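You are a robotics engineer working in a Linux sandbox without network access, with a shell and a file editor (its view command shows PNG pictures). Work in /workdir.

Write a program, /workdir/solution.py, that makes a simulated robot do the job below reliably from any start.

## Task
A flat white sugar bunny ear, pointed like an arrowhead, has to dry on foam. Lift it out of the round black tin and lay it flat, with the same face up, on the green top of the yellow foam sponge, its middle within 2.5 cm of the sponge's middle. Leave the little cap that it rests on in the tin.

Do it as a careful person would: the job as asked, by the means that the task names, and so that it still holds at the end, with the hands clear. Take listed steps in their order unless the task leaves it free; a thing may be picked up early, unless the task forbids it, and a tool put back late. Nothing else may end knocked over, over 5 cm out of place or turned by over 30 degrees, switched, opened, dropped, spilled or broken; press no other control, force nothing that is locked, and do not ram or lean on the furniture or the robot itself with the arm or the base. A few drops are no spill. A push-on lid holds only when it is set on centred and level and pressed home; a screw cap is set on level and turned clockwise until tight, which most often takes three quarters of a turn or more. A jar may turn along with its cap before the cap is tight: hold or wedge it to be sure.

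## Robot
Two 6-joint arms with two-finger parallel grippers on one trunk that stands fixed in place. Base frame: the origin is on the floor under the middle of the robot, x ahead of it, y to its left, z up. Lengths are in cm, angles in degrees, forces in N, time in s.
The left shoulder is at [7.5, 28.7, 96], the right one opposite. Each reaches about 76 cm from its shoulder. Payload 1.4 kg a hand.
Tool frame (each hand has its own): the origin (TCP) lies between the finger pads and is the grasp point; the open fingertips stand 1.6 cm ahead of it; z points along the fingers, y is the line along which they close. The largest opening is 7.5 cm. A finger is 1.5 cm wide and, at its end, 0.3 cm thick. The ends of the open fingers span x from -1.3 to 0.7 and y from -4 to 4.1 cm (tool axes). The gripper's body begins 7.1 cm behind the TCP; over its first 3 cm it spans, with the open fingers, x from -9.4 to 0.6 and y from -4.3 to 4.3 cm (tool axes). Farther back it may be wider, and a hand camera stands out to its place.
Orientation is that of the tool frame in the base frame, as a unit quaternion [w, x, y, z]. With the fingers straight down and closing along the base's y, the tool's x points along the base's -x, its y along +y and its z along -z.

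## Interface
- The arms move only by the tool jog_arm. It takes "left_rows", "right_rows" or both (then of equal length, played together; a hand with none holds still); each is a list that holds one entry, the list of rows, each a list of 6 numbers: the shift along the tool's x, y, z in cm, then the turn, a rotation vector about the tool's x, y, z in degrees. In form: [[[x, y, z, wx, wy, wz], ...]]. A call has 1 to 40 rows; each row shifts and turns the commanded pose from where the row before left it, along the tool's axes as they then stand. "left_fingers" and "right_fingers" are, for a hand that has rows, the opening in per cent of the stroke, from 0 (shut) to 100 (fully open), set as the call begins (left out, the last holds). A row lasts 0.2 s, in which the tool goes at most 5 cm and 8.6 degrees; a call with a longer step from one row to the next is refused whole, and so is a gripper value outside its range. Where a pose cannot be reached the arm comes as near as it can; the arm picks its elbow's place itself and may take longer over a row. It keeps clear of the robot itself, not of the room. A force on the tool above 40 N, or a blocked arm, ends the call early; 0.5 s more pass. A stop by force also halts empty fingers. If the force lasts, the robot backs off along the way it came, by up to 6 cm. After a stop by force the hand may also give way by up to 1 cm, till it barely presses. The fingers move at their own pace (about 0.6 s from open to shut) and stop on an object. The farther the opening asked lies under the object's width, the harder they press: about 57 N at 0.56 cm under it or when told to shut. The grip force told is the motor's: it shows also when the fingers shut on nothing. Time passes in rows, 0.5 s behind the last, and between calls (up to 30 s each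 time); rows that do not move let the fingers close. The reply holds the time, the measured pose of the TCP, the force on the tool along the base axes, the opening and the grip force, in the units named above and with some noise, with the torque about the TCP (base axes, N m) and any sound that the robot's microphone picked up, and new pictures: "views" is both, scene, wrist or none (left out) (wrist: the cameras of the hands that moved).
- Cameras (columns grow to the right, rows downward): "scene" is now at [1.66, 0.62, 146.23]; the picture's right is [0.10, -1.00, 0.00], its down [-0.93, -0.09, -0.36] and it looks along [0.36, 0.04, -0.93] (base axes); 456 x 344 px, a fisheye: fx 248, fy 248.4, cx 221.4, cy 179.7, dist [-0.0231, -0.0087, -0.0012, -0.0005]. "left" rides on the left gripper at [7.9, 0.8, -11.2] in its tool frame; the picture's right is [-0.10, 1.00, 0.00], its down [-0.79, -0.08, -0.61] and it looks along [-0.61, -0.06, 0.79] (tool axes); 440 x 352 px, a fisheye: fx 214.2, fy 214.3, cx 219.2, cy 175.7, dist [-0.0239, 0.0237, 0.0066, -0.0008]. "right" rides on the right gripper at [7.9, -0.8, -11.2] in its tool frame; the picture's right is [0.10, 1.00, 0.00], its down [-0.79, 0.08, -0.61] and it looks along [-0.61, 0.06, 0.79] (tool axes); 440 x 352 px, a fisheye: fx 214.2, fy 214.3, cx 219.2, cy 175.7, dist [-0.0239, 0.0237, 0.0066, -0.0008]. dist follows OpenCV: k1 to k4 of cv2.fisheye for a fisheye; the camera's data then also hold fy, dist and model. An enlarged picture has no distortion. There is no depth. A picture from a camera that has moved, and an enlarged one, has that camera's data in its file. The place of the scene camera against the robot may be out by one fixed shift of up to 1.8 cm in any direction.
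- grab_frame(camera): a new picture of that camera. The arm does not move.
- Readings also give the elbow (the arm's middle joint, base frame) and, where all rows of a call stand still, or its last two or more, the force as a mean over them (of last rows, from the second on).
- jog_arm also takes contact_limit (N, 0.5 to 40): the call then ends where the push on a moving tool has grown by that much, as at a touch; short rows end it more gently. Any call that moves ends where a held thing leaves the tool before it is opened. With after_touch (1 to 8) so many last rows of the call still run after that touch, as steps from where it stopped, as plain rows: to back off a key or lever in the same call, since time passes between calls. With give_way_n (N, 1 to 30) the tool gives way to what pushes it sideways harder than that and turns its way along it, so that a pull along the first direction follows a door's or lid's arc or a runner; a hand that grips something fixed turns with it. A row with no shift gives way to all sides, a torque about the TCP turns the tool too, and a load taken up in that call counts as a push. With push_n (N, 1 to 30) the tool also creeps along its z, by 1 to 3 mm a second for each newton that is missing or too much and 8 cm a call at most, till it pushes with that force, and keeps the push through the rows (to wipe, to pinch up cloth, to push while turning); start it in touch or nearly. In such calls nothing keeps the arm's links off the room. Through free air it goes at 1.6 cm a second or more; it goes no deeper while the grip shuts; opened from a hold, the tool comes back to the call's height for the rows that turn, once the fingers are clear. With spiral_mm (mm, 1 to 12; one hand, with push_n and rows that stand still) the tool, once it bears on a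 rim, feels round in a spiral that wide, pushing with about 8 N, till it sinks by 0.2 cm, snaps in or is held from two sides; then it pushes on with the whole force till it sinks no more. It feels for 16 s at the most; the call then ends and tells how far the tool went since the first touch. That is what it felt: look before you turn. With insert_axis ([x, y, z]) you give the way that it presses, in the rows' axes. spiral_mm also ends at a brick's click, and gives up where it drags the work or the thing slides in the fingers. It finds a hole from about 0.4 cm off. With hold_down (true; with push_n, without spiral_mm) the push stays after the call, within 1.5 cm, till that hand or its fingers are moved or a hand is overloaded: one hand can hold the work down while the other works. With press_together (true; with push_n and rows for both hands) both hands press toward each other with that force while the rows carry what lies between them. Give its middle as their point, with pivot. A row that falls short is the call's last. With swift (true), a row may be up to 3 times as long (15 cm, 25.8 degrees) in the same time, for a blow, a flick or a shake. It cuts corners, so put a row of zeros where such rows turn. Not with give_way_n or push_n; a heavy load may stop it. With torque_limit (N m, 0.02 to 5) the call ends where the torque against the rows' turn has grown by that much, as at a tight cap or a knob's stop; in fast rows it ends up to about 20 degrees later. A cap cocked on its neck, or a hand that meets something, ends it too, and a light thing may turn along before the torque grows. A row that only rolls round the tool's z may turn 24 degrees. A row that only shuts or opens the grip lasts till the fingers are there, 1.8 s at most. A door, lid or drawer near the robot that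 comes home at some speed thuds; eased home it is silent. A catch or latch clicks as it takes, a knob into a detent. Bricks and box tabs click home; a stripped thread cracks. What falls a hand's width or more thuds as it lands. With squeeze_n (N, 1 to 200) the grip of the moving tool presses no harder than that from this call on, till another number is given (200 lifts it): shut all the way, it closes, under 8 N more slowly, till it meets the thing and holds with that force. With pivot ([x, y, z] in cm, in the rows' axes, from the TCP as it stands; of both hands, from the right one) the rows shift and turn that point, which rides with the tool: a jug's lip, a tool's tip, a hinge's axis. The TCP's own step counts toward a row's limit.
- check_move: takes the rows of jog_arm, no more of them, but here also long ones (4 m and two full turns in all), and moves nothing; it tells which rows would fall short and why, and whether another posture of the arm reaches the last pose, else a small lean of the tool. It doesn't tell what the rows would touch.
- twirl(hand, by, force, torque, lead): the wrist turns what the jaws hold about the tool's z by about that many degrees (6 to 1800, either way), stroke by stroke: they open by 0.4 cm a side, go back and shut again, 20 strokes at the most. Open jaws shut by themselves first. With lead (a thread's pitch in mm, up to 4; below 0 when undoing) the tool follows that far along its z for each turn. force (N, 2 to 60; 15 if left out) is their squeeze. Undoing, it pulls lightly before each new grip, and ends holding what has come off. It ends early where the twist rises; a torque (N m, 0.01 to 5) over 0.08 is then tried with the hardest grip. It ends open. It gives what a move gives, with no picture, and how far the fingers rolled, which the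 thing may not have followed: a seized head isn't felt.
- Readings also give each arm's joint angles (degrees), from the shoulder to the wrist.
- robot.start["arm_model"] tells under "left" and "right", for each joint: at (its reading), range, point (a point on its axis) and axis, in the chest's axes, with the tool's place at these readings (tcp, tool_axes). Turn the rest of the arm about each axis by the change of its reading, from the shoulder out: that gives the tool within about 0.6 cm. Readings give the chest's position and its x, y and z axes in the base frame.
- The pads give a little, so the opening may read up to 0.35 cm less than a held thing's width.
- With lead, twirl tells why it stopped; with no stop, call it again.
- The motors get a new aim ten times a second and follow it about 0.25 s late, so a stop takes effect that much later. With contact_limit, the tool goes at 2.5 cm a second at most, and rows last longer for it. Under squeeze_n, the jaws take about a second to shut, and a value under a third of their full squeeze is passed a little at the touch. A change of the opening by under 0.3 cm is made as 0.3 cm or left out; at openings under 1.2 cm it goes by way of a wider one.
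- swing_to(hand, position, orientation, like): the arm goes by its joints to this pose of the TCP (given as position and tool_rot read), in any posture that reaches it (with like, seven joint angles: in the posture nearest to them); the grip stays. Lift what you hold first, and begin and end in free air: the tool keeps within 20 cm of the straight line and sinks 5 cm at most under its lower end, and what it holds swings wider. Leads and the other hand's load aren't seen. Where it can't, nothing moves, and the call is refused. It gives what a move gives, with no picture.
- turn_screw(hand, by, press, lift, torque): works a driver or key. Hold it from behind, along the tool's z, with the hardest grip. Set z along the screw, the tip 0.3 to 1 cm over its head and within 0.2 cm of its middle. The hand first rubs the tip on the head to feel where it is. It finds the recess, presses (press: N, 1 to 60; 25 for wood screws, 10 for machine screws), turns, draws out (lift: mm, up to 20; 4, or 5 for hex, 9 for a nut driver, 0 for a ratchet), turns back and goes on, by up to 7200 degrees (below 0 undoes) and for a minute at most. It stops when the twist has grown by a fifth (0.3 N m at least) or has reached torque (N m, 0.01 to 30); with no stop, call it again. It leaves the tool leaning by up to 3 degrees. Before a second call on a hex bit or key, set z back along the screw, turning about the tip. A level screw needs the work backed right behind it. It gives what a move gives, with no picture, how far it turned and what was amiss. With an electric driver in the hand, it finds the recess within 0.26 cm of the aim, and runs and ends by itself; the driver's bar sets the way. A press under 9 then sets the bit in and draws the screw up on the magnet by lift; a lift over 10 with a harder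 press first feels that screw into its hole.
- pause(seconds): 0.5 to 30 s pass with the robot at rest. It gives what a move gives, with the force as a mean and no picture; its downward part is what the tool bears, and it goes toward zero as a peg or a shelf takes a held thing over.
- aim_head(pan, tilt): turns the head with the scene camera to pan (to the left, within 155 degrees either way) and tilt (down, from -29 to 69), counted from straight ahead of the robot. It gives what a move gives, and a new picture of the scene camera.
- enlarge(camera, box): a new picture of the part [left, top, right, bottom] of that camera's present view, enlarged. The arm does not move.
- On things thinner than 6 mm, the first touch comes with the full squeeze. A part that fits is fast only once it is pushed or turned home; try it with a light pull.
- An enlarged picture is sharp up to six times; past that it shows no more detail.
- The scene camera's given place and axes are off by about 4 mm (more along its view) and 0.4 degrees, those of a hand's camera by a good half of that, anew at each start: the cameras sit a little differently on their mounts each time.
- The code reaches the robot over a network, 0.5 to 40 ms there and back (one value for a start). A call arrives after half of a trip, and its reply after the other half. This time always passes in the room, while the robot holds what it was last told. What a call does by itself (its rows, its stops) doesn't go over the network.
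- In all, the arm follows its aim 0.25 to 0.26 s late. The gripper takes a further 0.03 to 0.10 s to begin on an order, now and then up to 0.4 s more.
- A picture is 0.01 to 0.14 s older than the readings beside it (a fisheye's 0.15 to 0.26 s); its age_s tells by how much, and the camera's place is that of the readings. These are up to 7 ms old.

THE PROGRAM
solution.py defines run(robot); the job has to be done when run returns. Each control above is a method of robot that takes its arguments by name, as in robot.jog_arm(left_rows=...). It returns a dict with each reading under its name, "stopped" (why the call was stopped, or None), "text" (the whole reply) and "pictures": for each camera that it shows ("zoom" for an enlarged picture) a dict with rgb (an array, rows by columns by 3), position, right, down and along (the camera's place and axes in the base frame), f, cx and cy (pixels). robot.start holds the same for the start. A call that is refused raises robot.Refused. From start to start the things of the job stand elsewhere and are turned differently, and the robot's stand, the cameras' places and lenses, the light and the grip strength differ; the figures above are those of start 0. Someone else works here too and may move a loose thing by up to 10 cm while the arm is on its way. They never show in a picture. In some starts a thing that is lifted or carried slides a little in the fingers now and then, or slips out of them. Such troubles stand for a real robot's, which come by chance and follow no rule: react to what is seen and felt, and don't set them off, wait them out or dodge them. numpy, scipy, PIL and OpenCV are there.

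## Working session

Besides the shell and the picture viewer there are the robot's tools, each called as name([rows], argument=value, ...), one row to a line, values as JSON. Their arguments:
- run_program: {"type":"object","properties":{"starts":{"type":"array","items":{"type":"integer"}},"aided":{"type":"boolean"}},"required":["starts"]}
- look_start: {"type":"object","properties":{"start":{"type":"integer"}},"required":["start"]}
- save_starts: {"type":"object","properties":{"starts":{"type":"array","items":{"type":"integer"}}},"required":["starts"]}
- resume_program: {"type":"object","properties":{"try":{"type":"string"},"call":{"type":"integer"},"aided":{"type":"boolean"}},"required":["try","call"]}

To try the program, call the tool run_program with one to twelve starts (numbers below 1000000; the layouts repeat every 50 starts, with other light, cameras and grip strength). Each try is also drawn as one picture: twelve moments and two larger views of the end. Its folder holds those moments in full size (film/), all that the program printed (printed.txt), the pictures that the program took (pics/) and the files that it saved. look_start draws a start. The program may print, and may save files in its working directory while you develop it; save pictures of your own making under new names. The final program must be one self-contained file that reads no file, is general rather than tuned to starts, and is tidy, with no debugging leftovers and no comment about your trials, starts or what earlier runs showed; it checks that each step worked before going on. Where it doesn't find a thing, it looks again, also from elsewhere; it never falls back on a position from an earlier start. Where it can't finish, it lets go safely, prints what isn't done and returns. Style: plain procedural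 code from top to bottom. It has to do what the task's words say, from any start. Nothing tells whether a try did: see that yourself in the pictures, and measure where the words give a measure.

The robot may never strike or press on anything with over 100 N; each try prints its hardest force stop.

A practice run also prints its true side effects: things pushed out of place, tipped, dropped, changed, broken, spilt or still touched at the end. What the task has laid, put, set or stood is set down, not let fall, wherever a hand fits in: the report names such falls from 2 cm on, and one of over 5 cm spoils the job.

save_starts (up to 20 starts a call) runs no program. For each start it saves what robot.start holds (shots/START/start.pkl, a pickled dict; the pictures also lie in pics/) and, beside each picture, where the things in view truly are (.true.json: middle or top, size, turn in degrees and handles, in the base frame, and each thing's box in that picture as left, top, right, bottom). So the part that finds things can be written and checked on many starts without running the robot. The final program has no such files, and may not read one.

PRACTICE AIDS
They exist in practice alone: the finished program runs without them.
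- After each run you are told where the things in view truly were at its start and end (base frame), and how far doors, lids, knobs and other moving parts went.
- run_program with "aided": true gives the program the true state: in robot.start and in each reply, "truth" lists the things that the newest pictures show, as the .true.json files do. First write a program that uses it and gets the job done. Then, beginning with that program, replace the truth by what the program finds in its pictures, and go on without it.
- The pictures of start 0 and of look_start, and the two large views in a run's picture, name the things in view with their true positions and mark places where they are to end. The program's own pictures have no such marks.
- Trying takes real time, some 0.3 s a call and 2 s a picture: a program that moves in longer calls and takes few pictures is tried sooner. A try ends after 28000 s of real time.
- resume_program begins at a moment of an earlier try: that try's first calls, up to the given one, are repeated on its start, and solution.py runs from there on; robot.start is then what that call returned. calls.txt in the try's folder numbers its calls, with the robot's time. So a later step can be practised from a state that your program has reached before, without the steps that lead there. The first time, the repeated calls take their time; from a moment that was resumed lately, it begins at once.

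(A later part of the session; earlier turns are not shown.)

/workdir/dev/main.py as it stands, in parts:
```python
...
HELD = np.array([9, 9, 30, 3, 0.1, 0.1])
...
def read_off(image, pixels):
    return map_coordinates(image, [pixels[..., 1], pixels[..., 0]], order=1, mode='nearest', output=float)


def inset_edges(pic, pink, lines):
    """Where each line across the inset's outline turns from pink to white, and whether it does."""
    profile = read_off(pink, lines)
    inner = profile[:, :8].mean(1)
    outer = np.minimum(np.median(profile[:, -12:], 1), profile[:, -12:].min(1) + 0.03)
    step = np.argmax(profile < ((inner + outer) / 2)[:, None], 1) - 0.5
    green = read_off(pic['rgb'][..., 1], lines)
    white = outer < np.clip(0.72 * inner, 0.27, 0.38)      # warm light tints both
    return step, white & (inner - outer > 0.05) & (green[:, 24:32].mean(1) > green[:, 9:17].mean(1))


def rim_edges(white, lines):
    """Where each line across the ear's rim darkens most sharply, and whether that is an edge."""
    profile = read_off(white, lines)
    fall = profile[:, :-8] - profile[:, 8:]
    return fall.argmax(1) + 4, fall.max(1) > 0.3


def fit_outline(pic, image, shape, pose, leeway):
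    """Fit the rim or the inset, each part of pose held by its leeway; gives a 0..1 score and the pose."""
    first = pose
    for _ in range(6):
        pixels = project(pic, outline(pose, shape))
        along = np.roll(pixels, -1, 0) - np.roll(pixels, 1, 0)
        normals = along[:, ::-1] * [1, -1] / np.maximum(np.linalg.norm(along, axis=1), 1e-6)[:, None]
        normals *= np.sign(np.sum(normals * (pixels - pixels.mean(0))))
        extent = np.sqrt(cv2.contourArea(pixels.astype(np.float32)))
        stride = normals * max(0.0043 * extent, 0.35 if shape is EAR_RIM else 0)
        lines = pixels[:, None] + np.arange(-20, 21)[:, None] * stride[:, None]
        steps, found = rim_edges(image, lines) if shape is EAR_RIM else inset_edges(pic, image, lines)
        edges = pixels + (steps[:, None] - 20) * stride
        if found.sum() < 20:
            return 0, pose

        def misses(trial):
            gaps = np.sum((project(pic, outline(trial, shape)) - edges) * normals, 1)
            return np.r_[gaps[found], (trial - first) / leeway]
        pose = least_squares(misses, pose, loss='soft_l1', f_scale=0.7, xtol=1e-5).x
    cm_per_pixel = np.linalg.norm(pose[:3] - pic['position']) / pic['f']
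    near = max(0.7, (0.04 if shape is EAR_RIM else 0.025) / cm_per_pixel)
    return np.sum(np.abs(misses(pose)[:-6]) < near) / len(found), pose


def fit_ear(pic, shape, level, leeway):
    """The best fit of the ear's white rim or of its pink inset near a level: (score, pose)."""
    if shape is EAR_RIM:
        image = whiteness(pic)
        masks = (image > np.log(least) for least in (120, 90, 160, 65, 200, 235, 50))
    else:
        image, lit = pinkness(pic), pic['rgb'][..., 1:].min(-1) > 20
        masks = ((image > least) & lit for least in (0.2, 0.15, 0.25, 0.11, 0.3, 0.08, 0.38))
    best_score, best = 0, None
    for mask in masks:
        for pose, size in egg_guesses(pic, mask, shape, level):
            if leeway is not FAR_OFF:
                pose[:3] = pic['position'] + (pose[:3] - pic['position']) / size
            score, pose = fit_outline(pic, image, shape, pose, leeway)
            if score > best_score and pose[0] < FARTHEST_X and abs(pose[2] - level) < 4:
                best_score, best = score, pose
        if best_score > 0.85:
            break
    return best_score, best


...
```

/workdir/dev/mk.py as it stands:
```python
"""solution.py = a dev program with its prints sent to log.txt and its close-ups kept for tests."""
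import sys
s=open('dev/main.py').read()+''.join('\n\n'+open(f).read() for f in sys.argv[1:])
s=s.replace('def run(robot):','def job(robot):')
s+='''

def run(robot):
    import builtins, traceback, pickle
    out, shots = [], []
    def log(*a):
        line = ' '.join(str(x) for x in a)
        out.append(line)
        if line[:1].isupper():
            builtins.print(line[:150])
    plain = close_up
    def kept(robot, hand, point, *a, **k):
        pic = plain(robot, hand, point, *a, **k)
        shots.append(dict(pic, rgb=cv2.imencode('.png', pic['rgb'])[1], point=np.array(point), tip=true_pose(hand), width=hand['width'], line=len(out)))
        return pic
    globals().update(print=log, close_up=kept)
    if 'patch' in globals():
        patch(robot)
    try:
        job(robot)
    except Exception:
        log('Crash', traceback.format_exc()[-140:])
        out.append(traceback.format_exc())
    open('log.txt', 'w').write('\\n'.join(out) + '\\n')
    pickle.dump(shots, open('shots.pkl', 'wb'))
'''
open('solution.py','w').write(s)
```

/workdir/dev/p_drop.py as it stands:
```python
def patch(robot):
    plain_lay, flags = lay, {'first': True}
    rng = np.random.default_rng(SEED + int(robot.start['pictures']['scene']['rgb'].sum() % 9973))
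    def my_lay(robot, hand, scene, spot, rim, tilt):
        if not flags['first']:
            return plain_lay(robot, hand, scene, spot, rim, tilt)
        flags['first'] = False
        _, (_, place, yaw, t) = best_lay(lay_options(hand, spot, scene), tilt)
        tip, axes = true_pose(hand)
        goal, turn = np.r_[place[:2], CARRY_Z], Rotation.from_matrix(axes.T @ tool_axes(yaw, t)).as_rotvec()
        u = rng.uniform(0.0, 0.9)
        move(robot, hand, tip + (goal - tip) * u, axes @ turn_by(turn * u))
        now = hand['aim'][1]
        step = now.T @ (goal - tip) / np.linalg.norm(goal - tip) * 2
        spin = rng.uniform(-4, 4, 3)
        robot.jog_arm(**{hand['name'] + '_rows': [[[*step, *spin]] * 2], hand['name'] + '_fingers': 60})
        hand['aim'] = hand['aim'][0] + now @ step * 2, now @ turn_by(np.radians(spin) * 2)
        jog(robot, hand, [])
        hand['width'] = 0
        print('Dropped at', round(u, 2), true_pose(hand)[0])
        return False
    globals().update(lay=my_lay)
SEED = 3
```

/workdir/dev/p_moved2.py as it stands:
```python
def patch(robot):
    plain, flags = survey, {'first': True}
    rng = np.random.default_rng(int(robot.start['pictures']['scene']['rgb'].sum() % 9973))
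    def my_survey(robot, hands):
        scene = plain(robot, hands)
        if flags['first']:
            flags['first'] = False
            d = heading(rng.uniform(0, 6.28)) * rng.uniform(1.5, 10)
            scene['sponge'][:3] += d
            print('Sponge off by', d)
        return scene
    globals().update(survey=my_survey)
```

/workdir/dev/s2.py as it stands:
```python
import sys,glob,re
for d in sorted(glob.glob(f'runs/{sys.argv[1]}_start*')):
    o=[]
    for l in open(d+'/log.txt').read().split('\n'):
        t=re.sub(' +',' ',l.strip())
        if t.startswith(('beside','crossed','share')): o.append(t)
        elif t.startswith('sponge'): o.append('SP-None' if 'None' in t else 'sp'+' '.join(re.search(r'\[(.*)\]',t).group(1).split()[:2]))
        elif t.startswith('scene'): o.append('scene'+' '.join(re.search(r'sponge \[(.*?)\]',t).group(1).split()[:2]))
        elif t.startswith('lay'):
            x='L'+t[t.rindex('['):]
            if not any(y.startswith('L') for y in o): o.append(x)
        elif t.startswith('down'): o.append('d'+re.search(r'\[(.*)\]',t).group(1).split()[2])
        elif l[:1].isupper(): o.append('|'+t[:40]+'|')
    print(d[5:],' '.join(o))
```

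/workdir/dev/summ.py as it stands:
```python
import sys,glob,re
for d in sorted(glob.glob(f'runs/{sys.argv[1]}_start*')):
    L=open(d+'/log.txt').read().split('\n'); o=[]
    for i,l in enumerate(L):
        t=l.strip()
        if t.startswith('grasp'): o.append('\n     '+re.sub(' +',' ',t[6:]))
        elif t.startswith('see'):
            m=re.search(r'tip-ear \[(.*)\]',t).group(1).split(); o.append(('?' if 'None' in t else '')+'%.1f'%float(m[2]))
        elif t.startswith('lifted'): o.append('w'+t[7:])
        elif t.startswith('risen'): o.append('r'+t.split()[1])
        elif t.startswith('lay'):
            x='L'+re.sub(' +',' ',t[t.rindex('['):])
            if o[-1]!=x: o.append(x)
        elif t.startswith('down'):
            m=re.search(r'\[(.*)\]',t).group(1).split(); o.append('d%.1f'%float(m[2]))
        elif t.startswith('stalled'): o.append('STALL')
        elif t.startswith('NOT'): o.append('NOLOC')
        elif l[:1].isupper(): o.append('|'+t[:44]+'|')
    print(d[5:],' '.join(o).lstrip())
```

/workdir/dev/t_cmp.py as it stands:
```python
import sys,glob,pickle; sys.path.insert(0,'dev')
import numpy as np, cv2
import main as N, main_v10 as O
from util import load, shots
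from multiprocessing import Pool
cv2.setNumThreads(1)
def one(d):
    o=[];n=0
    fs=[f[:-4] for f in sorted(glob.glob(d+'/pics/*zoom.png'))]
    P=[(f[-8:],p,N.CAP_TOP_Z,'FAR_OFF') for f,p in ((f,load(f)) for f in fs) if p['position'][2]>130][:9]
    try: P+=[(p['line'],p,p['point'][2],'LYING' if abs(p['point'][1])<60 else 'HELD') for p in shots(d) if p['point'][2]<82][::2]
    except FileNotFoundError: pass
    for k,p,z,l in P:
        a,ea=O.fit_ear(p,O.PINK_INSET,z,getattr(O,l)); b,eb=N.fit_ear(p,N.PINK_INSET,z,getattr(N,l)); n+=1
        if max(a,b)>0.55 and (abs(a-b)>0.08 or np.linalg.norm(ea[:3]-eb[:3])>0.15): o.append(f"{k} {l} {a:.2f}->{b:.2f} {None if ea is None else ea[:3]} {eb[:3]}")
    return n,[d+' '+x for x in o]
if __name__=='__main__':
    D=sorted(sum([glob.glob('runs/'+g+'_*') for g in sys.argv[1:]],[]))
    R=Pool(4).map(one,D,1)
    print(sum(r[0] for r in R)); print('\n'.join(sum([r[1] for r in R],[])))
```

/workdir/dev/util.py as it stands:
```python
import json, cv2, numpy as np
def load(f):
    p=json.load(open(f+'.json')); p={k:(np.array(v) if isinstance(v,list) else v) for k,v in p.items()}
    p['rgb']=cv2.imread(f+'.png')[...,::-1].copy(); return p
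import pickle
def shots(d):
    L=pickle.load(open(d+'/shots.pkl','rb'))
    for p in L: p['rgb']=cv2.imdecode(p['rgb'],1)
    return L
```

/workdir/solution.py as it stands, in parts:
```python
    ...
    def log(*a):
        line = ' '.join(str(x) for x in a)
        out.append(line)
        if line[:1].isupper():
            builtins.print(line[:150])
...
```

```bash
cd /workdir; python - <<'E'
s=open('dev/main.py').read()
old=s[s.index("def inset_edges("):s.index("def rim_edges(")]
new='''def inset_edges(pic, pink, lines, tint):
    """Where each line across the inset's outline turns from pink to white (no pinker than tint), and if it does."""
    profile = read_off(pink, lines)
    inner = profile[:, :8].mean(1)
    outer = np.minimum(np.median(profile[:, -12:], 1), profile[:, -12:].min(1) + 0.03)
    step = np.argmax(profile < ((inner + outer) / 2)[:, None], 1) - 0.5
    green = read_off(pic['rgb'][..., 1], lines)
    return step, (inner - outer > 0.05) & (outer < tint) & (green[:, 24:32].mean(1) > green[:, 9:17].mean(1))


'''
s=s.replace(old,new)
s=s.replace("""    first = pose
    for _ in range(6):""","""    first = pose
    tint = 0.38 if leeway is HELD else 0.27     # held on edge, the ear catches the table's red light
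    for _ in range(6):""")
s=s.replace("else inset_edges(pic, image, lines)","else inset_edges(pic, image, lines, tint)")
s=s.replace("for least in (0.2, 0.15, 0.25, 0.11, 0.3, 0.08, 0.38))","for least in (0.2, 0.15, 0.25, 0.11, 0.3, 0.08, 0.36))")
s=s.replace("held on edge, the ear catches the table's red light","held on edge, the ear's white border looks warmer")
open('dev/main.py','w').write(s)
E
timeout 560 python dev/t_cmp.py 066 065 060 058; cat dev/p_flip.py; grep -v '# DBG' dev/main.py | awk 'length>120' 
```

```text
895
runs/058_start821 71 HELD 0.82->0.92 [ 50.   -99.84   9.08] [ 50.22 -95.25   6.28]
runs/060_start1111 166 HELD 0.79->1.00 [50.01 93.36  6.56] [50.01 93.31  6.53]
runs/060_start1111 169 HELD 0.72->1.00 [50.01 93.32  6.56] [50.01 93.29  6.54]
runs/060_start1116 83 HELD 0.86->1.00 [ 49.75 -95.57   7.57] [ 49.75 -95.6    7.59]
runs/060_start1116 86 HELD 0.88->1.00 [ 49.69 -95.56   7.56] [ 49.69 -95.55   7.56]
runs/066_start1414 389 HELD 0.33->0.92 [49.63 95.12  6.37] [49.64 94.94  6.12]
def patch(robot):
    plain_move, plain_fit, plain_pink, plain_pinch = move_ear, fit_ear, shows_pink, pinch
    flags = {'first': False, 'blind': False, 'n': 0}
    def my_move(robot, hands, scene, face_known):
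        flags['n'] += 1
        if flags['n'] == 1:
            plain_move(robot, hands, scene, face_known)
            flags['first'] = True
            return 'loose'
        if not flags['first']:
            return plain_move(robot, hands, scene, face_known)
        scene['pink_up'] = False
        r = plain_move(robot, hands, scene, False)
        print('First move', r)
        flags['first'] = r == 'untouched'
        return 'loose'
    def my_fit(pic, shape, level, leeway):
        if flags['first'] and leeway is HELD:
            return (0, None) if flags['blind'] else plain_fit(pic, EAR_RIM, level, leeway)
        return plain_fit(pic, shape, level, leeway)
    def my_pinch(*a):
        flags['blind'] = True
        r = plain_pinch(*a)
        flags['blind'] = False
        return r
    globals().update(move_ear=my_move, fit_ear=my_fit, pinch=my_pinch, shows_pink=lambda p, e: plain_pink(p, e) and not flags['first'])
```

```bash
cd /workdir; python dev/mk.py dev/p_moved2.py
```

```text
(no output)
```

run_program(starts=[1405,1414,1526,1501,1509,1511,1515,1517,1518,1520,1521,1522])

```text
start 1405: the program ran to its end; ended at 104 s after 62 calls; force stops 0; side effects: ear on the floor; ear was dropped, not set down; picture: runs/067_start1405/film.png
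truly, at the start (base frame, cm): sugar bunny ear middle [55.5, -12.0, 77.7], turned 0.0 degrees; sponge middle [50.3, 22.9, 77.6]
truly, at the end (base frame, cm): sponge middle [50.3, 22.9, 77.6]
truly, parts that move: golden syrup bottle flip lid turns from 0 (shut) to 150 (open) degrees: -0 at the start, -0 to -0 on the way, -0 at the end
Sponge off by [-3.58  7.75  0.  ]
The right hand stopped early: stopped in row 18 (right hand): the held thing left the tool; the commanded pose is now the measured one
Not done: the ear, the tin or the sponge could not be found.

start 1414: the program ran to its end; ended at 90 s after 60 calls; force stops 0; side effects: none; picture: runs/067_start1414/film.png
truly, at the start (base frame, cm): sugar bunny ear middle [51.0, -7.6, 77.7], turned 0.0 degrees; sponge middle [52.4, 20.0, 77.6]; cake tin middle [51.0, -7.6, 79.7], turned -90.0 degrees
truly, at the end (base frame, cm): sugar bunny ear middle [52.1, 19.9, 79.5], turned -39.0 degrees; sponge middle [52.4, 20.0, 77.6]
truly, parts that move: golden syrup bottle flip lid turns from 0 (shut) to 150 (open) degrees: -0 at the start, -0 to -0 on the way, -0 at the end
Sponge off by [-1.6 -6.7  0. ]
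Done: the ear lies pink face up on the sponge, 0.1 cm from its middle.

start 1526: the program ran to its end; ended at 69 s after 53 calls; force stops 0; side effects: none; picture: runs/067_start1526/film.png
truly, at the start (base frame, cm): sugar bunny ear middle [56.0, -8.8, 77.7], turned 0.0 degrees; sponge middle [60.7, 9.9, 77.6]; cake tin middle [56.0, -8.8, 79.7], turned -90.0 degrees
truly, at the end (base frame, cm): sugar bunny ear middle [59.4, 9.3, 79.4], turned -64.0 degrees; sponge middle [60.7, 9.9, 77.6]
truly, parts that move: golden syrup bottle flip lid turns from 0 (shut) to 150 (open) degrees: -0 at the start, -0 to -0 on the way, -0 at the end
Sponge off by [-2.81  5.6   0.  ]
Done: the ear lies pink face up on the sponge, 1.1 cm from its middle.

start 1501: the program ran to its end; ended at 120 s after 94 calls; force stops 0; side effects: none; picture: runs/067_start1501/film.png
truly, at the start (base frame, cm): sugar bunny ear middle [46.0, -14.2, 77.7], turned 0.0 degrees; sponge middle [47.8, 19.2, 77.6]; cake tin middle [46.0, -14.2, 79.7], turned -90.0 degrees; lid middle [46.0, -14.2, 76.9], turned -90.0 degrees
truly, at the end (base frame, cm): sugar bunny ear middle [47.5, 19.1, 79.4], turned -15.0 degrees; sponge middle [47.8, 19.2, 77.6]; cake tin middle [46.0, -14.2, 79.7], turned -90.0 degrees; lid middle [45.5, -14.3, 76.9], turned -92.0 degrees; candy eye middle [64.8, 44.2, 76.5], turned -90.0 degrees; plastic plate middle [65.5, 44.0, 77.0], turned -94.0 degrees; candy eye middle [65.5, 42.0, 76.5], turned -90.0 degrees
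truly, parts that move: golden syrup bottle flip lid turns from 0 (shut) to 150 (open) degrees: -0 at the start, -0 to -0 on the way, -0 at the end; turntable platter turns from 0 (shut) to 360 (open) degrees: 0 at the start, 0 to 0 on the way, 0 at the end
Sponge off by [ 2. -1.  0.]
Done: the ear lies pink face up on the sponge, 0.1 cm from its middle.

start 1509: the program ran to its end; ended at 71 s after 56 calls; force stops 0; side effects: none; picture: runs/067_start1509/film.png
truly, at the start (base frame, cm): sugar bunny ear middle [46.4, -7.0, 77.7], turned 0.0 degrees; sponge middle [45.7, 27.3, 77.6]; cake tin middle [46.4, -7.0, 79.7], turned -90.0 degrees; lid middle [46.4, -7.0, 76.9], turned -90.0 degrees; tub lid middle [66.9, 16.5, 76.4], turned -90.0 degrees
truly, at the end (base frame, cm): sugar bunny ear middle [46.0, 27.1, 79.4], turned 89.0 degrees; sponge middle [45.7, 27.3, 77.6]
truly, parts that move: golden syrup bottle flip lid turns from 0 (shut) to 150 (open) degrees: -0 at the start, -0 to -0 on the way, -0 at the end
Sponge off by [3.41 3.23 0.  ]
Done: the ear lies pink face up on the sponge, 0.4 cm from its middle.

start 1511: the program ran to its end; ended at 68 s after 53 calls; force stops 0; side effects: none; picture: runs/067_start1511/film.png
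truly, at the start (base frame, cm): sugar bunny ear middle [41.8, -7.0, 77.7], turned 0.0 degrees; sponge middle [50.9, 24.8, 77.6]; cake tin middle [41.8, -7.0, 79.7], turned -90.0 degrees; lid middle [41.8, -7.0, 76.9], turned -90.0 degrees; tub lid middle [62.3, 16.5, 76.4], turned -90.0 degrees
truly, at the end (base frame, cm): sugar bunny ear middle [51.0, 24.6, 79.4], turned 86.0 degrees; sponge middle [50.7, 24.8, 77.6]
truly, parts that move: golden syrup bottle flip lid turns from 0 (shut) to 150 (open) degrees: -0 at the start, -0 to -0 on the way, -0 at the end
Sponge off by [-0.2   3.16  0.  ]
Done: the ear lies pink face up on the sponge, 0.4 cm from its middle.

start 1515: the program ran to its end; ended at 69 s after 53 calls; force stops 0; side effects: none; picture: runs/067_start1515/film.png
truly, at the start (base frame, cm): sugar bunny ear middle [51.0, -23.6, 77.7], turned 0.0 degrees; sponge middle [55.3, 2.7, 77.6]; cake tin middle [51.0, -23.6, 79.7], turned -90.0 degrees; ramekin middle [67.5, -21.1, 78.3], turned -90.0 degrees
truly, at the end (base frame, cm): sugar bunny ear middle [55.2, 2.2, 79.4], turned -57.0 degrees; sponge middle [55.3, 2.7, 77.6]; cake tin middle [51.0, -23.6, 79.7], turned -90.0 degrees; lid middle [50.7, -23.6, 76.9], turned -91.0 degrees
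truly, parts that move: golden syrup bottle flip lid turns from 0 (shut) to 150 (open) degrees: -0 at the start, -0 to -0 on the way, -0 at the end
Sponge off by [ 0.59 -5.01  0.  ]
Done: the ear lies pink face up on the sponge, 0.5 cm from its middle.

start 1517: the program ran to its end; ended at 78 s after 61 calls; force stops 0; side effects: none; picture: runs/067_start1517/film.png
truly, at the start (base frame, cm): sugar bunny ear middle [45.2, -7.0, 77.7], turned 0.0 degrees; sponge middle [50.4, 27.9, 77.6]; cake tin middle [45.2, -7.0, 79.7], turned -90.0 degrees; lid middle [45.2, -7.0, 76.9], turned -90.0 degrees; tub lid middle [65.7, 16.5, 76.4], turned -90.0 degrees; ramekin middle [61.7, -4.5, 78.3], turned -90.0 degrees
truly, at the end (base frame, cm): sugar bunny ear middle [50.7, 27.8, 79.4], turned 88.0 degrees; sponge middle [50.4, 27.9, 77.6]
truly, parts that move: golden syrup bottle flip lid turns from 0 (shut) to 150 (open) degrees: -0 at the start, -0 to -0 on the way, -0 at the end
Sponge off by [-5.47 -0.4   0.  ]
Done: the ear lies pink face up on the sponge, 0.4 cm from its middle.

start 1518: the program ran to its end; ended at 71 s after 54 calls; force stops 0; side effects: none; picture: runs/067_start1518/film.png
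truly, at the start (base frame, cm): sugar bunny ear middle [49.1, -12.0, 77.7], turned 0.0 degrees; sponge middle [43.0, 18.8, 77.6]; cake tin middle [49.1, -12.0, 79.7], turned -90.0 degrees; lid middle [49.1, -12.0, 76.9], turned -90.0 degrees
truly, at the end (base frame, cm): sugar bunny ear middle [42.9, 18.6, 79.4], turned -35.0 degrees; sponge middle [42.9, 18.6, 77.6]
truly, parts that move: golden syrup bottle flip lid turns from 0 (shut) to 150 (open) degrees: -0 at the start, -0 to -0 on the way, -0 at the end
Sponge off by [-0.64 -2.38  0.  ]
Done: the ear lies pink face up on the sponge, 0.2 cm from its middle.

start 1520: the program ran to its end; ended at 68 s after 54 calls; force stops 0; side effects: none; picture: runs/067_start1520/film.png
truly, at the start (base frame, cm): sugar bunny ear middle [56.0, -17.3, 77.7], turned 0.0 degrees; sponge middle [54.7, 14.7, 77.6]; cake tin middle [56.0, -17.3, 79.7], turned -90.0 degrees
truly, at the end (base frame, cm): sugar bunny ear middle [54.4, 14.0, 79.4], turned -41.0 degrees; sponge middle [54.5, 14.6, 77.6]
truly, parts that move: golden syrup bottle flip lid turns from 0 (shut) to 150 (open) degrees: -0 at the start, -0 to -0 on the way, -0 at the end
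Sponge off by [ 1.77 -4.17  0.  ]
Done: the ear lies pink face up on the sponge, 0.6 cm from its middle.

start 1521: the program ran to its end; ended at 68 s after 53 calls; force stops 0; side effects: none; picture: runs/067_start1521/film.png
truly, at the start (base frame, cm): sugar bunny ear middle [48.2, -17.0, 77.7], turned 0.0 degrees; sponge middle [48.5, 9.7, 77.6]; cake tin middle [48.2, -17.0, 79.7], turned -90.0 degrees; lid middle [48.2, -17.0, 76.9], turned -90.0 degrees; tub lid middle [68.7, 6.5, 76.4], turned -90.0 degrees
truly, at the end (base frame, cm): sugar bunny ear middle [48.5, 9.4, 79.4], turned -48.0 degrees; sponge middle [48.5, 9.7, 77.6]; cake tin middle [48.2, -17.0, 79.7], turned -90.0 degrees; lid middle [47.7, -17.1, 76.9], turned -91.0 degrees
truly, parts that move: golden syrup bottle flip lid turns from 0 (shut) to 150 (open) degrees: -0 at the start, -0 to -0 on the way, -0 at the end
Sponge off by [ 8.99 -2.98  0.  ]
Done: the ear lies pink face up on the sponge, 0.3 cm from its middle.

start 1522: the program ran to its end; ended at 66 s after 52 calls; force stops 0; side effects: none; picture: runs/067_start1522/film.png
truly, at the start (base frame, cm): sugar bunny ear middle [51.0, -14.1, 77.7], turned 0.0 degrees; sponge middle [48.9, 14.8, 77.6]; cake tin middle [51.0, -14.1, 79.7], turned -90.0 degrees; lid middle [51.0, -14.1, 76.9], turned -90.0 degrees
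truly, at the end (base frame, cm): sugar bunny ear middle [48.8, 14.8, 79.4], turned -53.0 degrees; sponge middle [48.9, 14.8, 77.6]
truly, parts that move: golden syrup bottle flip lid turns from 0 (shut) to 150 (open) degrees: -0 at the start, -0 to -0 on the way, -0 at the end
Sponge off by [-1.18  6.23  0.  ]
Done: the ear lies pink face up on the sponge, 0.2 cm from its middle.
```

```bash
cd /workdir; sed -n '/risen/,$p' runs/067_start1405/log.txt | cut -c1-330 | head -12; python dev/s2.py 067 | sed 's/ d[0-9].[0-9]*//g' | cut -c1-520; python - <<'E'
import glob,re
# slips in natural runs: call number since lift, tilt at grasp/lay, row
for d in sorted(glob.glob('runs/0[3-6]*_start*')):
    try: L=open(d+'/log.txt').read().split('\n')
    except: continue
    for i,l in enumerate(L):
        if l.startswith('The') and 'left the tool' in l:
            prev=[x for x in L[:i] if x.strip().startswith(('risen','lifted','lay','grasp'))]
            if prev and prev[-1].strip().startswith(('lay','risen')) and not any('Dropped' in x for x in L[:i]):
                g=[x for x in prev if 'grasp' in x][-1]; r=[x for x in prev if 'risen' in x][-1]
                see=[x for x in L[:i] if x.strip().startswith('see')][-1]
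                print(d[5:],re.sub(' +',' ',g[9:45]),r.split()[1],re.sub(' +',' ',prev[-1][-16:]),re.search(r'row \d+',l).group(0), see[see.index('tip-ear'):])
E
```

```text
   risen 3.4 [ 53.35 -11.84  85.75]
   lay 26.56 [45.18 30.89 79.2 ] [57.23 62.  ]
   beside [-1.94 -7.48  0.  ] 3.0 3.0
The right hand stopped early: stopped in row 18 (right hand): the held thing left the tool; the commanded pose is now the measured one
       ['t: 42.7', "right joints allow a turn about the tool's z of: [120.0, -110.0]", 'heard: thud, thud', 'stopped in row 18 (right hand): the held thing left the tool; the commanded pose is now the measured one'] [52.2, 47.7, 0.0, 78.2, -4.8, 87.6, -4.6] tip [42.79 22.54 87.33] slack 7.881467194614515 7.8485769573582616
      parked True [ 0.13 -0.02 -0.24]
      parked True [ 0.03 -0.18  0.14]
      tin score 0.51 0.18
      ear scores [0.31 0.32 0.   0.62 0.32 0.  ]
   scene tin [ 54.2 -11.   83.5] sponge [49.43 24.1  79.2   1.65] ear None None
      tin score 0.51 0.16
      ear scores [0.46 0.28 0.   0.44 0.46 0.  ]
067_start1405 scene49.41 24.15 |Sponge off by [-3.58 7.75 0. ]| L[57.23 62. ] beside [-1.94 -7.48 0. ] 3.0 3.0 |The right hand stopped early: stopped in| scene49.43 24.1 scene49.2 23.93 scene49.7 24.23 |Not done: the ear, the tin or the sponge|
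067_start1414 scene52.75 18.33 |Sponge off by [-1.6 -6.7 0. ]| L[42.66 38. ] beside [0. 0. 0.] 4.5 4.5 share 0.02 [52.48 17.84 79.2 2.51] sp52.48 17.84 beside [-3.45 -8.08 0. ] 3.1 6.0 share 0.1 None SP-None scene52.67 18.28 beside [-3.43 -8.29 0. ] 3.0 6.1 share 0.05 None SP-None crossed [-0.41 -0.67 3.07] SP-None scene52.69 18.29 |Done: the ear lies pink face up on the s|
067_start1501 scene46.32 19.78 |Sponge off by [ 2. -1. 0.]| L[49.05 47. ] beside [-1.47 -7.33 0. ] 3.0 7.2 share 0.75 [46.23 19.18 79.2 2.88] sp48.33 18.78 crossed [-0.11 -0.41 3.09] share 0.69 [46.08 19. 79.2 2.88] sp48.33 18.78 scene46.28 19.72 beside [0. 0. 0.] 15.6 15.6 share 0.96 [46.29 19.78 79.2 2.86] sp46.28 19.72 crossed [ 0.22 -0.25 3. ] share 0.76 [46.02 19.74 79.2 2.83] sp46.28 19.72 scene46.27 19.72 |Done: the ear lies pink face up on the s|
067_start1509 scene46.13 28.05 |Sponge off by [3.41 3.23 0. ]| L[ 1.69 20. ] beside [ 1.45 -10.46 0. ] 13.1 13.9 share 0.46 [46.26 27.96 79.2 0.49] sp46.26 27.96 beside [ 4.73 -7.19 0. ] 13.2 13.9 share 0.96 [46.26 28.02 79.2 0.49] sp46.26 27.96 crossed [-0.25 -0.1 2.08] share 0.84 [46.18 28.1 79.2 0.5 ] sp46.26 27.96 scene46.2 28.08 |Done: the ear lies pink face up on the s|
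067_start1511 scene50.07 24.51 |Sponge off by [-0.2 3.16 0. ]| L[-3.04 23. ] beside [ -4.62 -10.73 0. ] 11.0 13.2 share 0.59 [49.91 24.53 79.2 1.19] sp49.91 24.53 beside [-4.67 -7.64 0. ] 11.0 13.2 share 1.0 [49.9 24.52 79.2 1.19] sp49.91 24.53 crossed [-0.04 0. 2.68] share 1.0 [49.82 24.72 79.2 1.19] sp49.91 24.53 scene49.85 24.5 |Done: the ear lies pink face up on the s|
067_start1515 scene55.16 1.9 |Sponge off by [ 0.59 -5.01 0. ]| L[28.4 26. ] beside [ 2.75 -6.62 0. ] 3.8 7.3 share 0.25 [55.22 1.42 79.2 3.14] sp55.22 1.42 beside [ 1.52 -7.18 0. ] 4.7 9.4 share 0.99 [55.1 1.6 79.2 3.14] sp55.22 1.42 crossed [-0.11 -0.13 2.94] share 0.96 [54.98 1.72 79.2 3.14] sp55.22 1.42 scene55.04 1.9 |Done: the ear lies pink face up on the s|
067_start1517 scene49.59 28.51 |Sponge off by [-5.47 -0.4 0. ]| L[-2.86 23. ] beside [-1. -7.32 0. ] 13.2 13.2 share 0.28 [49.53 28.49 79.2 2.58] sp49.53 28.49 beside [-6.42 -5.78 0. ] 13.2 13.2 share 1.0 [49.53 28.52 79.2 2.58] sp49.53 28.49 crossed [-0.04 -0.06 2.8 ] share 0.95 [49.48 28.75 79.2 2.6 ] sp49.53 28.49 scene49.62 28.54 |Done: the ear lies pink face up on the s|
067_start1518 scene42.48 18.42 |Sponge off by [-0.64 -2.38 0. ]| L[52.12 29. ] beside [ 1.72 -7.71 0. ] 6.5 11.8 share 0.67 [42.48 18.32 79.2 0.62] sp42.48 18.32 beside [ 0.79 -8.43 0. ] 6.7 10.3 share 1.0 [42.38 18.09 79.2 0.61] sp42.48 18.32 crossed [-0.23 -0.3 3.07] share 1.0 [42.29 18.21 79.2 0.6 ] sp42.48 18.32 scene42.27 18.3 |Done: the ear lies pink face up on the s|
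067_start1520 scene54.87 15.42 |Sponge off by [ 1.77 -4.17 0. ]| L[39.16 41. ] beside [-0.19 -7.56 0. ] 4.0 8.8 share 0.38 [54.92 14.74 79.2 3.14] sp54.92 14.74 beside [ 2.12 -8.57 0. ] 4.4 8.8 share 1.0 [54.95 14.87 79.2 3.12] sp54.92 14.74 crossed [-0.58 -0.63 3.24] share 0.99 [54.3 14.92 79.2 3.12] sp54.92 14.74 scene54.71 15.34 |Done: the ear lies pink face up on the s|
067_start1521 scene48.07 8.48 |Sponge off by [ 8.99 -2.98 0. ]| L[19.82 38. ] beside [-2. -7.29 0. ] 2.9 7.5 share 0.03 [48.14 8.09 79.2 0.22] sp48.14 8.09 beside [ 4.5 -6.27 0. ] 3.8 8.7 share 0.99 [48.17 8.19 79.2 0.22] sp48.14 8.09 crossed [-0.06 0.03 3.04] share 0.96 [47.98 8.33 79.2 0.21] sp48.14 8.09 scene48.16 8.52 |Done: the ear lies pink face up on the s|
067_start1522 scene49.64 15.16 |Sponge off by [-1.18 6.23 0. ]| L[50.43 50. ] beside [0. 0. 0.] 6.4 6.4 share 0.0 [49.58 15.1 79.2 3.14] sp49.58 15.1 beside [0. 0. 0.] 9.6 9.6 share 0.99 [49.64 14.98 79.2 3.14] sp49.58 15.1 crossed [-0.53 -0.42 3.14] share 0.92 [49.54 14.79 79.2 0.02] sp49.58 15.1 scene49.65 15.22 |Done: the ear lies pink face up on the s|
067_start1526 scene59.94 10.17 |Sponge off by [-2.81 5.6 0. ]| L[41.84 56. ] beside [-4.07 -5.9 0. ] 2.5 4.4 share 0.3 [58.85 9.74 79.2 1.97] sp58.85 9.74 beside [-7.68 0.05 0. ] 4.4 2.9 share 0.94 [59.34 10.09 79.2 1.88] sp58.85 9.74 crossed [-0.51 -0.27 3.11] SP-None scene60.08 10.16 |Done: the ear lies pink face up on the s|
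037_start206 right 4.3 [90. 22.5 -5. ] slack 3.7 3.3  ] [41.16 50. ] row 5 tip-ear [ 0.09 -0.38 -0.83]
039_start255 right 5.19 [90. 25. -5.] slack 3.4 3.38  ] [49.47 53. ] row 5 tip-ear [ 0.08 -0.53 -0.79]
039_start273 left 2.1 [270. 20. 5.] slack 2.4 3.41  [-20.49 26. ] row 12 tip-ear [ 0.1   0.41 -0.78]
059_start1008 left 4.89 [270. 20. 5.] slack 2.8 3.39  ] [-9.59 20. ] row 4 tip-ear [ 0.04  0.45 -0.82]
059_start1026 right 10.37 [ 90. 22.5 -10. ] slac 3.34 .2 ] [22.3 53. ] row 11 tip-ear [ 0.1  -0.63 -0.56]
062_start255 right 5.49 [90. 22.5 -5. ] slack 2. 3.39  ] [49.47 53. ] row 15 tip-ear [ 0.08 -0.42 -0.83]
062_start255 left 0.64 [180. 12.5 0. ] slack  2.06  [-10.63 14. ] row 9 tip-ear [ 0.09 -0.03  0.01]
064_start1226 right 6.79 [ 90. 25. -10.] slack 3. 3.33  ] [20.68 53. ] row 5 tip-ear [ 0.13 -0.46 -0.5 ]
066_start1405 right 17.97 [90. 25. -5.] slack 3.3 3.4  ] [57.23 62. ] row 12 tip-ear [ 0.07 -0.61 -0.79]
066_start1414 right 2.47 [90. 25. -5.] slack 7.4 3.41  ] [42.66 38. ] row 17 tip-ear [ 0.08 -0.61 -0.8 ]
067_start1405 right 18.07 [90. 25. -5.] slack 3.3 3.4  ] [57.23 62. ] row 18 tip-ear [ 0.06 -0.67 -0.82]
```

```bash
cd /workdir; for d in runs/04[0-6]_start*; do echo "== $d $(grep -h 'SQUEEZE = ' $d/solution.py | tail -1)"; grep "HELD\|left the tool" $d/log.txt | grep -v "^ *\['t" | sed 's/  */ /g; s/ HELD//' | cut -c1-70 | head -7 | tr '\n' '|'; echo; done | cut -c1-520
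```

```text
== runs/040_start206 SQUEEZE = 8.0

== runs/040_start255 SQUEEZE = 8.0

== runs/040_start273 SQUEEZE = 8.0

== runs/041_start206 SQUEEZE = 8.0

== runs/041_start255 SQUEEZE = 8.0

== runs/041_start273 SQUEEZE = 8.0

== runs/042_start10 SQUEEZE = 25.0

== runs/042_start206 SQUEEZE = 25.0

== runs/042_start255 SQUEEZE = 25.0

== runs/042_start273 SQUEEZE = 25.0

== runs/043_start206 STROKE, FINGER_WIDTH, SQUEEZE = 7.5, 1.5, 4.0

== runs/043_start255 STROKE, FINGER_WIDTH, SQUEEZE = 7.5, 1.5, 4.0

== runs/043_start273 STROKE, FINGER_WIDTH, SQUEEZE = 7.5, 1.5, 4.0

== runs/044_start305 STROKE, FINGER_WIDTH, SQUEEZE = 7.5, 1.5, 4.0
 [ 0.47 0.01 0.81 268. -5. 0. ] w 3.4 z 76.7| [ 0.46 0.01 0.82 268. -5. 0. ] w 3.4 z 78.1| [ 0.47 0.01 0.82 268. -4. 0. ] w 3.4 z 85.9| [ 0.53 0.02 0.82 267. -7. 0. ] w 3.38 z 87.4| [ 0.54 0.02 0.81 266. -6. 0. ] w 3.38 z 82.1| [ 0.52 0.02 0.82 268. -7. 0. ] w 3.38 z 80.8| [ 0.51 0.02 0.83 269. -7. 0. ] w 3.38 z 80.1|
== runs/044_start306 STROKE, FINGER_WIDTH, SQUEEZE = 7.5, 1.5, 4.0
 [ 0.44 0.01 0.78 267. -5. 0. ] w 3.38 z 76.7| [ 0.42 0.01 0.79 268. -5. 0. ] w 3.38 z 78.4| [ 0.42 0.01 0.79 268. -5. 0. ] w 3.38 z 86.3| [ 0.48 0.01 0.76 269. -5. 0. ] w 3.38 z 87.4| [ 0.47 0.01 0.76 268. -5. -0. ] w 3.38 z 82.5| [ 0.48 0.01 0.76 268. -5. -0. ] w 3.38 z 80.6| [ 0.48 0.01 0.76 268. -5. -0. ] w 3.38 z 80.0|
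== runs/044_start312 STROKE, FINGER_WIDTH, SQUEEZE = 7.5, 1.5, 4.0
 [ 0.41 -0.01 0.88 267. 1. 0. ] w 3.4 z 76.6| [ 0.41 -0.01 0.88 268. 0. -0. ] w 3.4 z 78.4| [ 0.41 -0.01 0.88 268. 0. 0. ] w 3.4 z 86.0| [ 0.51 0. 0.83 268. 0. -0. ] w 3.4 z 87.6| [ 0.5 0. 0.83 267. 0. -0. ] w 3.4 z 82.3| [ 0.5 0. 0.83 267. 0. -0. ] w 3.4 z 80.9| [ 0.49 0. 0.84 267. 1. -0. ] w 3.4 z 80.0|
== runs/044_start314 STROKE, FINGER_WIDTH, SQUEEZE = 7.5, 1.5, 4.0
 [ 0.22 -0.03 0.63 91. -10. 1. ] w 3.34 z 76.9| [ 0.23 -0.04 0.62 91. -10. 1. ] w 3.34 z 78.1| [ 0.23 -0.03 0.62 91. -11. 1. ] w 3.34 z 86.1| [ 0.14 -0.03 0.68 92. -11. 1. ] w 3.34 z 86.4| [ 0.15 -0.03 0.67 91. -11. 1. ] w 3.34 z 82.2| [ 0.13 -0.03 0.68 91. -11. 1. ] w 3.34 z 81.0| [ 0.08 0.01 0.74 100. -7. -0. ] w 3.34 z 80.1|
== runs/044_start319 STROKE, FINGER_WIDTH, SQUEEZE = 7.5, 1.5, 4.0
 [ 0.56 -0.01 0.83 268. -0. 1. ] w 3.4 z 76.6| [ 0.56 -0.01 0.84 269. -0. 1. ] w 3.4 z 78.4| [ 0.56 -0.01 0.84 269. -0. 1. ] w 3.4 z 86.1| [ 0.63 0. 0.79 268. -0. 1. ] w 3.4 z 87.5| [ 0.6 -0. 0.81 269. -0. 1. ] w 3.4 z 82.4| None w 3.4 z 80.9| [ 0.61 -0. 0.8 267. 0. 0. ] w 3.4 z 79.2|
== runs/044_start320 STROKE, FINGER_WIDTH, SQUEEZE = 7.5, 1.5, 4.0
 [ 0.44 0. 0.83 268. -5. 0. ] w 3.4 z 76.7| [ 0.43 -0. 0.86 268. -4. 0. ] w 3.4 z 78.3| [ 0.44 0. 0.85 268. -4. 0. ] w 3.4 z 85.8| [ 0.52 0.01 0.8 269. -5. 0. ] w 3.4 z 87.5| [ 0.51 0.01 0.81 268. -4. -0. ] w 3.4 z 82.1| [ 0.51 0.01 0.81 267. -4. -0. ] w 3.4 z 81.1| [ 0.5 0.01 0.81 268. -4. -0. ] w 3.4 z 79.1|
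== runs/044_start323 STROKE, FINGER_WIDTH, SQUEEZE = 7.5, 1.5, 4.0
 [ 0.49 -0.02 0.67 91. -5. -0. ] w 3.38 z 76.8| [ 0.48 -0.01 0.67 91. -5. 0. ] w 3.38 z 78.4| [ 0.49 -0.02 0.67 91. -5. 0. ] w 3.38 z 85.6| [ 0.47 -0.01 0.69 92. -5. -0. ] w 3.38 z 87.0| [ 0.42 -0.02 0.66 92. -10. 0. ] w 3.35 z 81.9| [ 0.41 -0.02 0.67 92. -10. 0. ] w 3.35 z 81.5| [ 0.4 -0.01 0.68 92. -10. -0. ] w 3.35 z 80.0|
== runs/044_start326 STROKE, FINGER_WIDTH, SQUEEZE = 7.5, 1.5, 4.0
 [ 0.47 0.04 0.65 267. -10. 0. ] w 3.35 z 76.8| [ 0.45 0.04 0.68 268. -10. 0. ] w 3.35 z 78.1| [ 0.46 0.04 0.67 268. -9. 0. ] w 3.35 z 85.5| [ 0.53 0.03 0.64 271. -11. 0. ] w 3.35 z 87.4| [ 0.5 0.03 0.65 272. -12. 0. ] w 3.35 z 81.8| [ 0.49 0.04 0.65 273. -12. 0. ] w 3.35 z 81.3| [ 0.5 0.03 0.65 272. -11. 0. ] w 3.35 z 80.5|
== runs/045_start305 SQUEEZE = 10.0
 [ 0.46 0.02 0.83 268. -5. 0. ] w 3.38 z 76.7| [ 0.48 0.02 0.82 268. -5. 0. ] w 3.38 z 77.9| [ 0.46 0.02 0.83 268. -5. 0. ] w 3.38 z 86.3| [ 0.52 0.02 0.8 267. -5. 0. ] w 3.38 z 87.3| [ 0.52 0.02 0.8 268. -5. 0. ] w 3.38 z 82.0| [ 0.51 0.02 0.8 268. -5. 0. ] w 3.38 z 81.3| [ 0.5 0.02 0.8 267. -5. 0. ] w 3.38 z 80.5|
== runs/045_start306 SQUEEZE = 10.0
 [ 0.42 0.01 0.78 267. -5. 0. ] w 3.38 z 76.7| [ 0.41 0.01 0.78 268. -5. 0. ] w 3.38 z 78.1| [ 0.41 0.01 0.78 268. -5. 0. ] w 3.38 z 85.9| [ 0.47 0.02 0.75 268. -5. -0. ] w 3.38 z 87.5| [ 0.47 0.01 0.75 267. -5. -0. ] w 3.38 z 82.7| [ 0.45 0.01 0.76 268. -5. -0. ] w 3.38 z 80.4| [ 0.46 0.01 0.75 268. -5. -0. ] w 3.38 z 80.3|
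== runs/045_start312 SQUEEZE = 10.0
 [ 0.36 -0.01 0.97 266. 0. 0. ] w 3.38 z 76.6| [ 0.38 -0.01 0.96 267. -0. 0. ] w 3.39 z 78.5| [ 0.37 -0.01 0.96 267. -0. 0. ] w 3.39 z 86.3| [ 0.44 0. 0.92 266. 0. 0. ] w 3.39 z 87.6| [ 0.45 0. 0.91 267. -0. -0. ] w 3.39 z 82.5| [ 0.46 0. 0.91 267. -0. 0. ] w 3.39 z 80.8| [ 0.44 0. 0.92 267. -0. 0. ] w 3.39 z 79.9|
== runs/045_start314 SQUEEZE = 10.0
 [ 0.41 -0.03 0.63 92. -10. 1. ] w 3.34 z 76.9| [ 0.41 -0.03 0.64 91. -10. 1. ] w 3.34 z 78.1| [ 0.39 -0.03 0.64 90. -11. 1. ] w 3.34 z 86.1| [ 0.34 -0.02 0.68 92. -10. 1. ] w 3.34 z 86.5| [ 0.31 -0.02 0.7 91. -11. 1. ] w 3.34 z 82.1| [ 0.33 -0.02 0.69 91. -10. 1. ] w 3.34 z 81.0| [ -2.57 0.05 2.44 326. -12. -6. ] w 3.34 z 80.1|
== runs/045_start323 SQUEEZE = 10.0
 [ 0.39 -0.02 0.79 91. -5. 1. ] w 3.38 z 76.7| [ 0.38 -0.01 0.8 91. -4. 1. ] w 3.38 z 78.3| [ 0.39 -0.02 0.79 90. -5. 1. ] w 3.38 z 86.3| [ 0.38 -0.01 0.81 92. -4. 0. ] w 3.38 z 87.2| [ 0.36 -0.01 0.82 91. -4. 1. ] w 3.38 z 82.2| [ 0.37 -0.01 0.82 91. -5. 1. ] w 3.38 z 81.3| [ 0.37 0.01 0.84 96. -2. -1. ] w 3.38 z 79.9|
== runs/045_start326 SQUEEZE = 10.0
 [ 0.46 0.04 0.64 268. -10. -0. ] w 3.35 z 76.8| [ 0.45 0.04 0.65 268. -10. -0. ] w 3.35 z 78.1| [ 0.46 0.04 0.65 268. -10. -0. ] w 3.35 z 85.7| [ 0.51 0.04 0.62 273. -12. 0. ] w 3.35 z 87.2| [ 0.5 0.03 0.62 272. -12. -0. ] w 3.35 z 81.6| [ 0.48 0.04 0.64 273. -12. -0. ] w 3.35 z 81.5| [ 0.49 0.03 0.63 272. -12. -0. ] w 3.35 z 80.9|
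== runs/046_start20 STROKE, FINGER_WIDTH, SQUEEZE = 7.5, 1.5, 4.0

== runs/046_start4 STROKE, FINGER_WIDTH, SQUEEZE = 7.5, 1.5, 4.0
The left hand stopped early: stopped in row 8 (left hand): the held th|
== runs/046_start54 STROKE, FINGER_WIDTH, SQUEEZE = 7.5, 1.5, 4.0

== runs/046_start6 STROKE, FINGER_WIDTH, SQUEEZE = 7.5, 1.5, 4.0
```

```bash
cd /workdir; python - <<'E'
import glob,re,collections
# widths along the carry in natural first carries
for d in sorted(glob.glob('runs/0[3-6]*_start*')):
    try: L=open(d+'/log.txt').read().split('\n')
    except: continue
    w=[]
    on=False
    for l in L:
        t=l.strip()
        if t.startswith('lifted'): on=True; w.append(float(t.split()[1]))
        elif on and t.startswith('risen'): w.append(float(t.split()[1]))
        elif on and t.startswith('sponge'): w.append(float(t.split()[-1]))
        elif on and t.startswith('down'): w.append(float(t.split()[-1]))
        elif on and (t.startswith('parked') or t.startswith('tin score') or 'Dropped' in t): break
    if w and max(w)-min(w)>0.04: print(d[5:],w)
E
```

```text
033_start107 [3.41, 3.41, 3.38, 3.38, 3.36, 3.36, 3.36]
034_start126 [3.35, 3.35, 3.3, 3.3, 3.3, 3.3, 3.3, 3.3]
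034_start26 [3.36, 3.36, 3.3, 3.3, 3.3, 3.3, 3.3]
035_start23 [3.38, 3.42]
037_start205 [3.38, 3.42, 3.42, 3.42, 3.42, 3.42, 3.42]
037_start206 [3.39, 3.3]
039_start228 [3.38, 3.38, 3.28, 3.28, 3.28, 3.24, 3.24]
040_start206 [3.39, 3.4, 3.34, 3.34, 3.34, 3.34, 3.34]
040_start255 [3.39, 3.33, 3.22, 3.22, 3.22, 3.22]
041_start206 [3.39, 3.39, 3.39, 3.33, 3.33, 3.24, 3.24, 3.24]
041_start273 [3.39, 3.39, 3.33, 3.33, 3.33, 3.33, 3.33]
043_start206 [3.4, 3.4, 3.38, 3.33, 3.33, 3.33, 3.33]
043_start273 [3.39, 3.39, 3.34, 3.34, 3.34, 3.34, 3.34]
051_start311 [3.4, 3.42, 3.37, 3.37, 3.37, 3.37, 3.37]
055_start604 [3.39, 3.39, 3.33, 3.33, 3.33, 3.33, 3.33, 3.33, 3.33]
055_start626 [3.35, 3.35, 3.31, 3.31, 3.31, 3.31, 3.31]
056_start713 [3.43, 3.43, 3.43, 3.43, 3.43, 3.43, 3.43, 3.39, 3.39]
057_start804 [3.43, 3.38]
059_start1017 [3.42, 3.42, 3.33, 3.33, 3.33, 3.33]
063_start36 [3.36, 3.36, 3.25, 3.25, 3.25, 3.25, 3.25, 3.25]
064_start1223 [3.4, 3.4, 3.4, 3.36, 3.36, 3.36, 3.36, 3.36, 3.36]
065_start1327 [3.42, 3.46, 3.44, 3.34, 3.36, 3.36, 3.36, 3.36]
067_start1414 [3.41, 3.37, 3.37, 3.37]
067_start1509 [3.39, 3.39, 3.37, 3.37, 3.25, 3.25, 3.25, 3.25, 3.25, 3.25]
```

```bash
cd /workdir; python dev/summ.py 040; python dev/summ.py 041; python dev/summ.py 042; python dev/summ.py 043; cat runs/042_start10/printed.txt | head; ls runs/042_start10
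```

```text
040_start206 right 4.19 [90. 25. -5.] slack 3.9 0.8 0.0 -0.7 -0.8 w3.39 r3.4 L[41.13 50. ] d1.9 d1.4 d-0.1 |Done: the ear lies on the sponge, 0.1 cm fro|
040_start255 right 5.28 [90. 25. -5.] slack 3.3 0.6 -0.1 -0.5 -0.8 w3.39 r3.33 L[49.48 53. ] d2.2 d0.0 |Done: the ear lies on the sponge, 0.2 cm fro|
040_start273 left 2.1 [270. 20. 5.] slack 2.4 1.0 -0.3 -0.2 -0.6 -0.6 w3.38 r3.38 L[-20.49 26. ] d1.8 d0.9 d0.3 |Done: the ear lies on the sponge, 0.0 cm fro|
041_start206 right 4.18 [90. 25. -5.] slack 4.2 0.8 -0.1 -0.5 -0.7 -0.8 w3.39 r3.39 L[41.13 50. ] d2.3 d0.7 d0.7 d0.4 |Done: the ear lies on the sponge, 0.1 cm fro|
041_start255 right 5.23 [90. 25. -5.] slack 3.4 0.6 -0.0 -0.6 -0.8 w3.38 r3.38 L[49.47 53. ] d2.3 d0.0 |Done: the ear lies on the sponge, 0.1 cm fro|
041_start273 left 2.09 [270. 20. 5.] slack 2.5 1.1 -0.2 -0.4 -0.6 -0.8 w3.39 r3.39 L[-20.49 26. ] d1.8 d0.8 d0.4 |Done: the ear lies on the sponge, 0.1 cm fro|
042_start10 right 1.58 [90. 22.5 0. ] slack 6.3 1.0 0.5 0.0 -0.7 -0.9 w3.39 r3.39 L[45.29 29. ] d1.8 d0.4 |Done: the ear lies on the sponge, 0.2 cm fro|
042_start206 right 4.19 [90. 25. -5.] slack 4.0 0.7 0.5 0.2 0.2 -0.0 -0.4 -0.7 -0.8 w3.34 r3.34 L[41.13 50. ] d2.0 d1.1 d0.6 d0.0 |Done: the ear lies on the sponge, 0.1 cm fro|
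042_start255 right 5.27 [90. 25. -5.] slack 3.3 0.6 -0.1 -0.6 -0.8 w3.38 r3.38 L[49.47 53. ] d1.9 d1.2 d0.2 |Done: the ear lies on the sponge, 0.1 cm fro|
042_start273 left 2.12 [270. 20. 5.] slack 2.5 1.1 0.3 -0.8 -0.8 w3.38 r3.38 L[-20.49 26. ] d1.5 d0.8 d0.5 |Done: the ear lies on the sponge, 0.2 cm fro|
043_start206 right 4.19 [90. 25. -5.] slack 3.9 0.6 0.0 -0.6 -0.8 w3.4 r3.4 L[41.13 50. ] d1.9 d1.3 d0.2 |Done: the ear lies on the sponge, 0.3 cm fro|
043_start255 right 5.3 [90. 25. -5.] slack 3.1 0.7 -0.0 -0.6 -0.8 w3.39 r3.41 L[49.47 56. ] L[49.47 53. ] d2.0 d0.8 d0.6 d0.2 |Done: the ear lies on the sponge, 0.0 cm fro|
043_start273 left 2.12 [270. 20. 5.] slack 2.5 1.2 0.3 0.3 -0.5 -0.5 w3.39 r3.39 L[-20.49 26. ] d1.8 d0.8 d0.3 |Done: the ear lies on the sponge, 0.1 cm fro|
Done: the ear lies on the sponge, 0.2 cm from its middle.
calls.txt
film
film.png
log.txt
pics
printed.txt
shots.pkl
solution.py
```

```bash
cd /workdir; python dev/mk.py dev/p_drop.py
```

```text
(no output)
```

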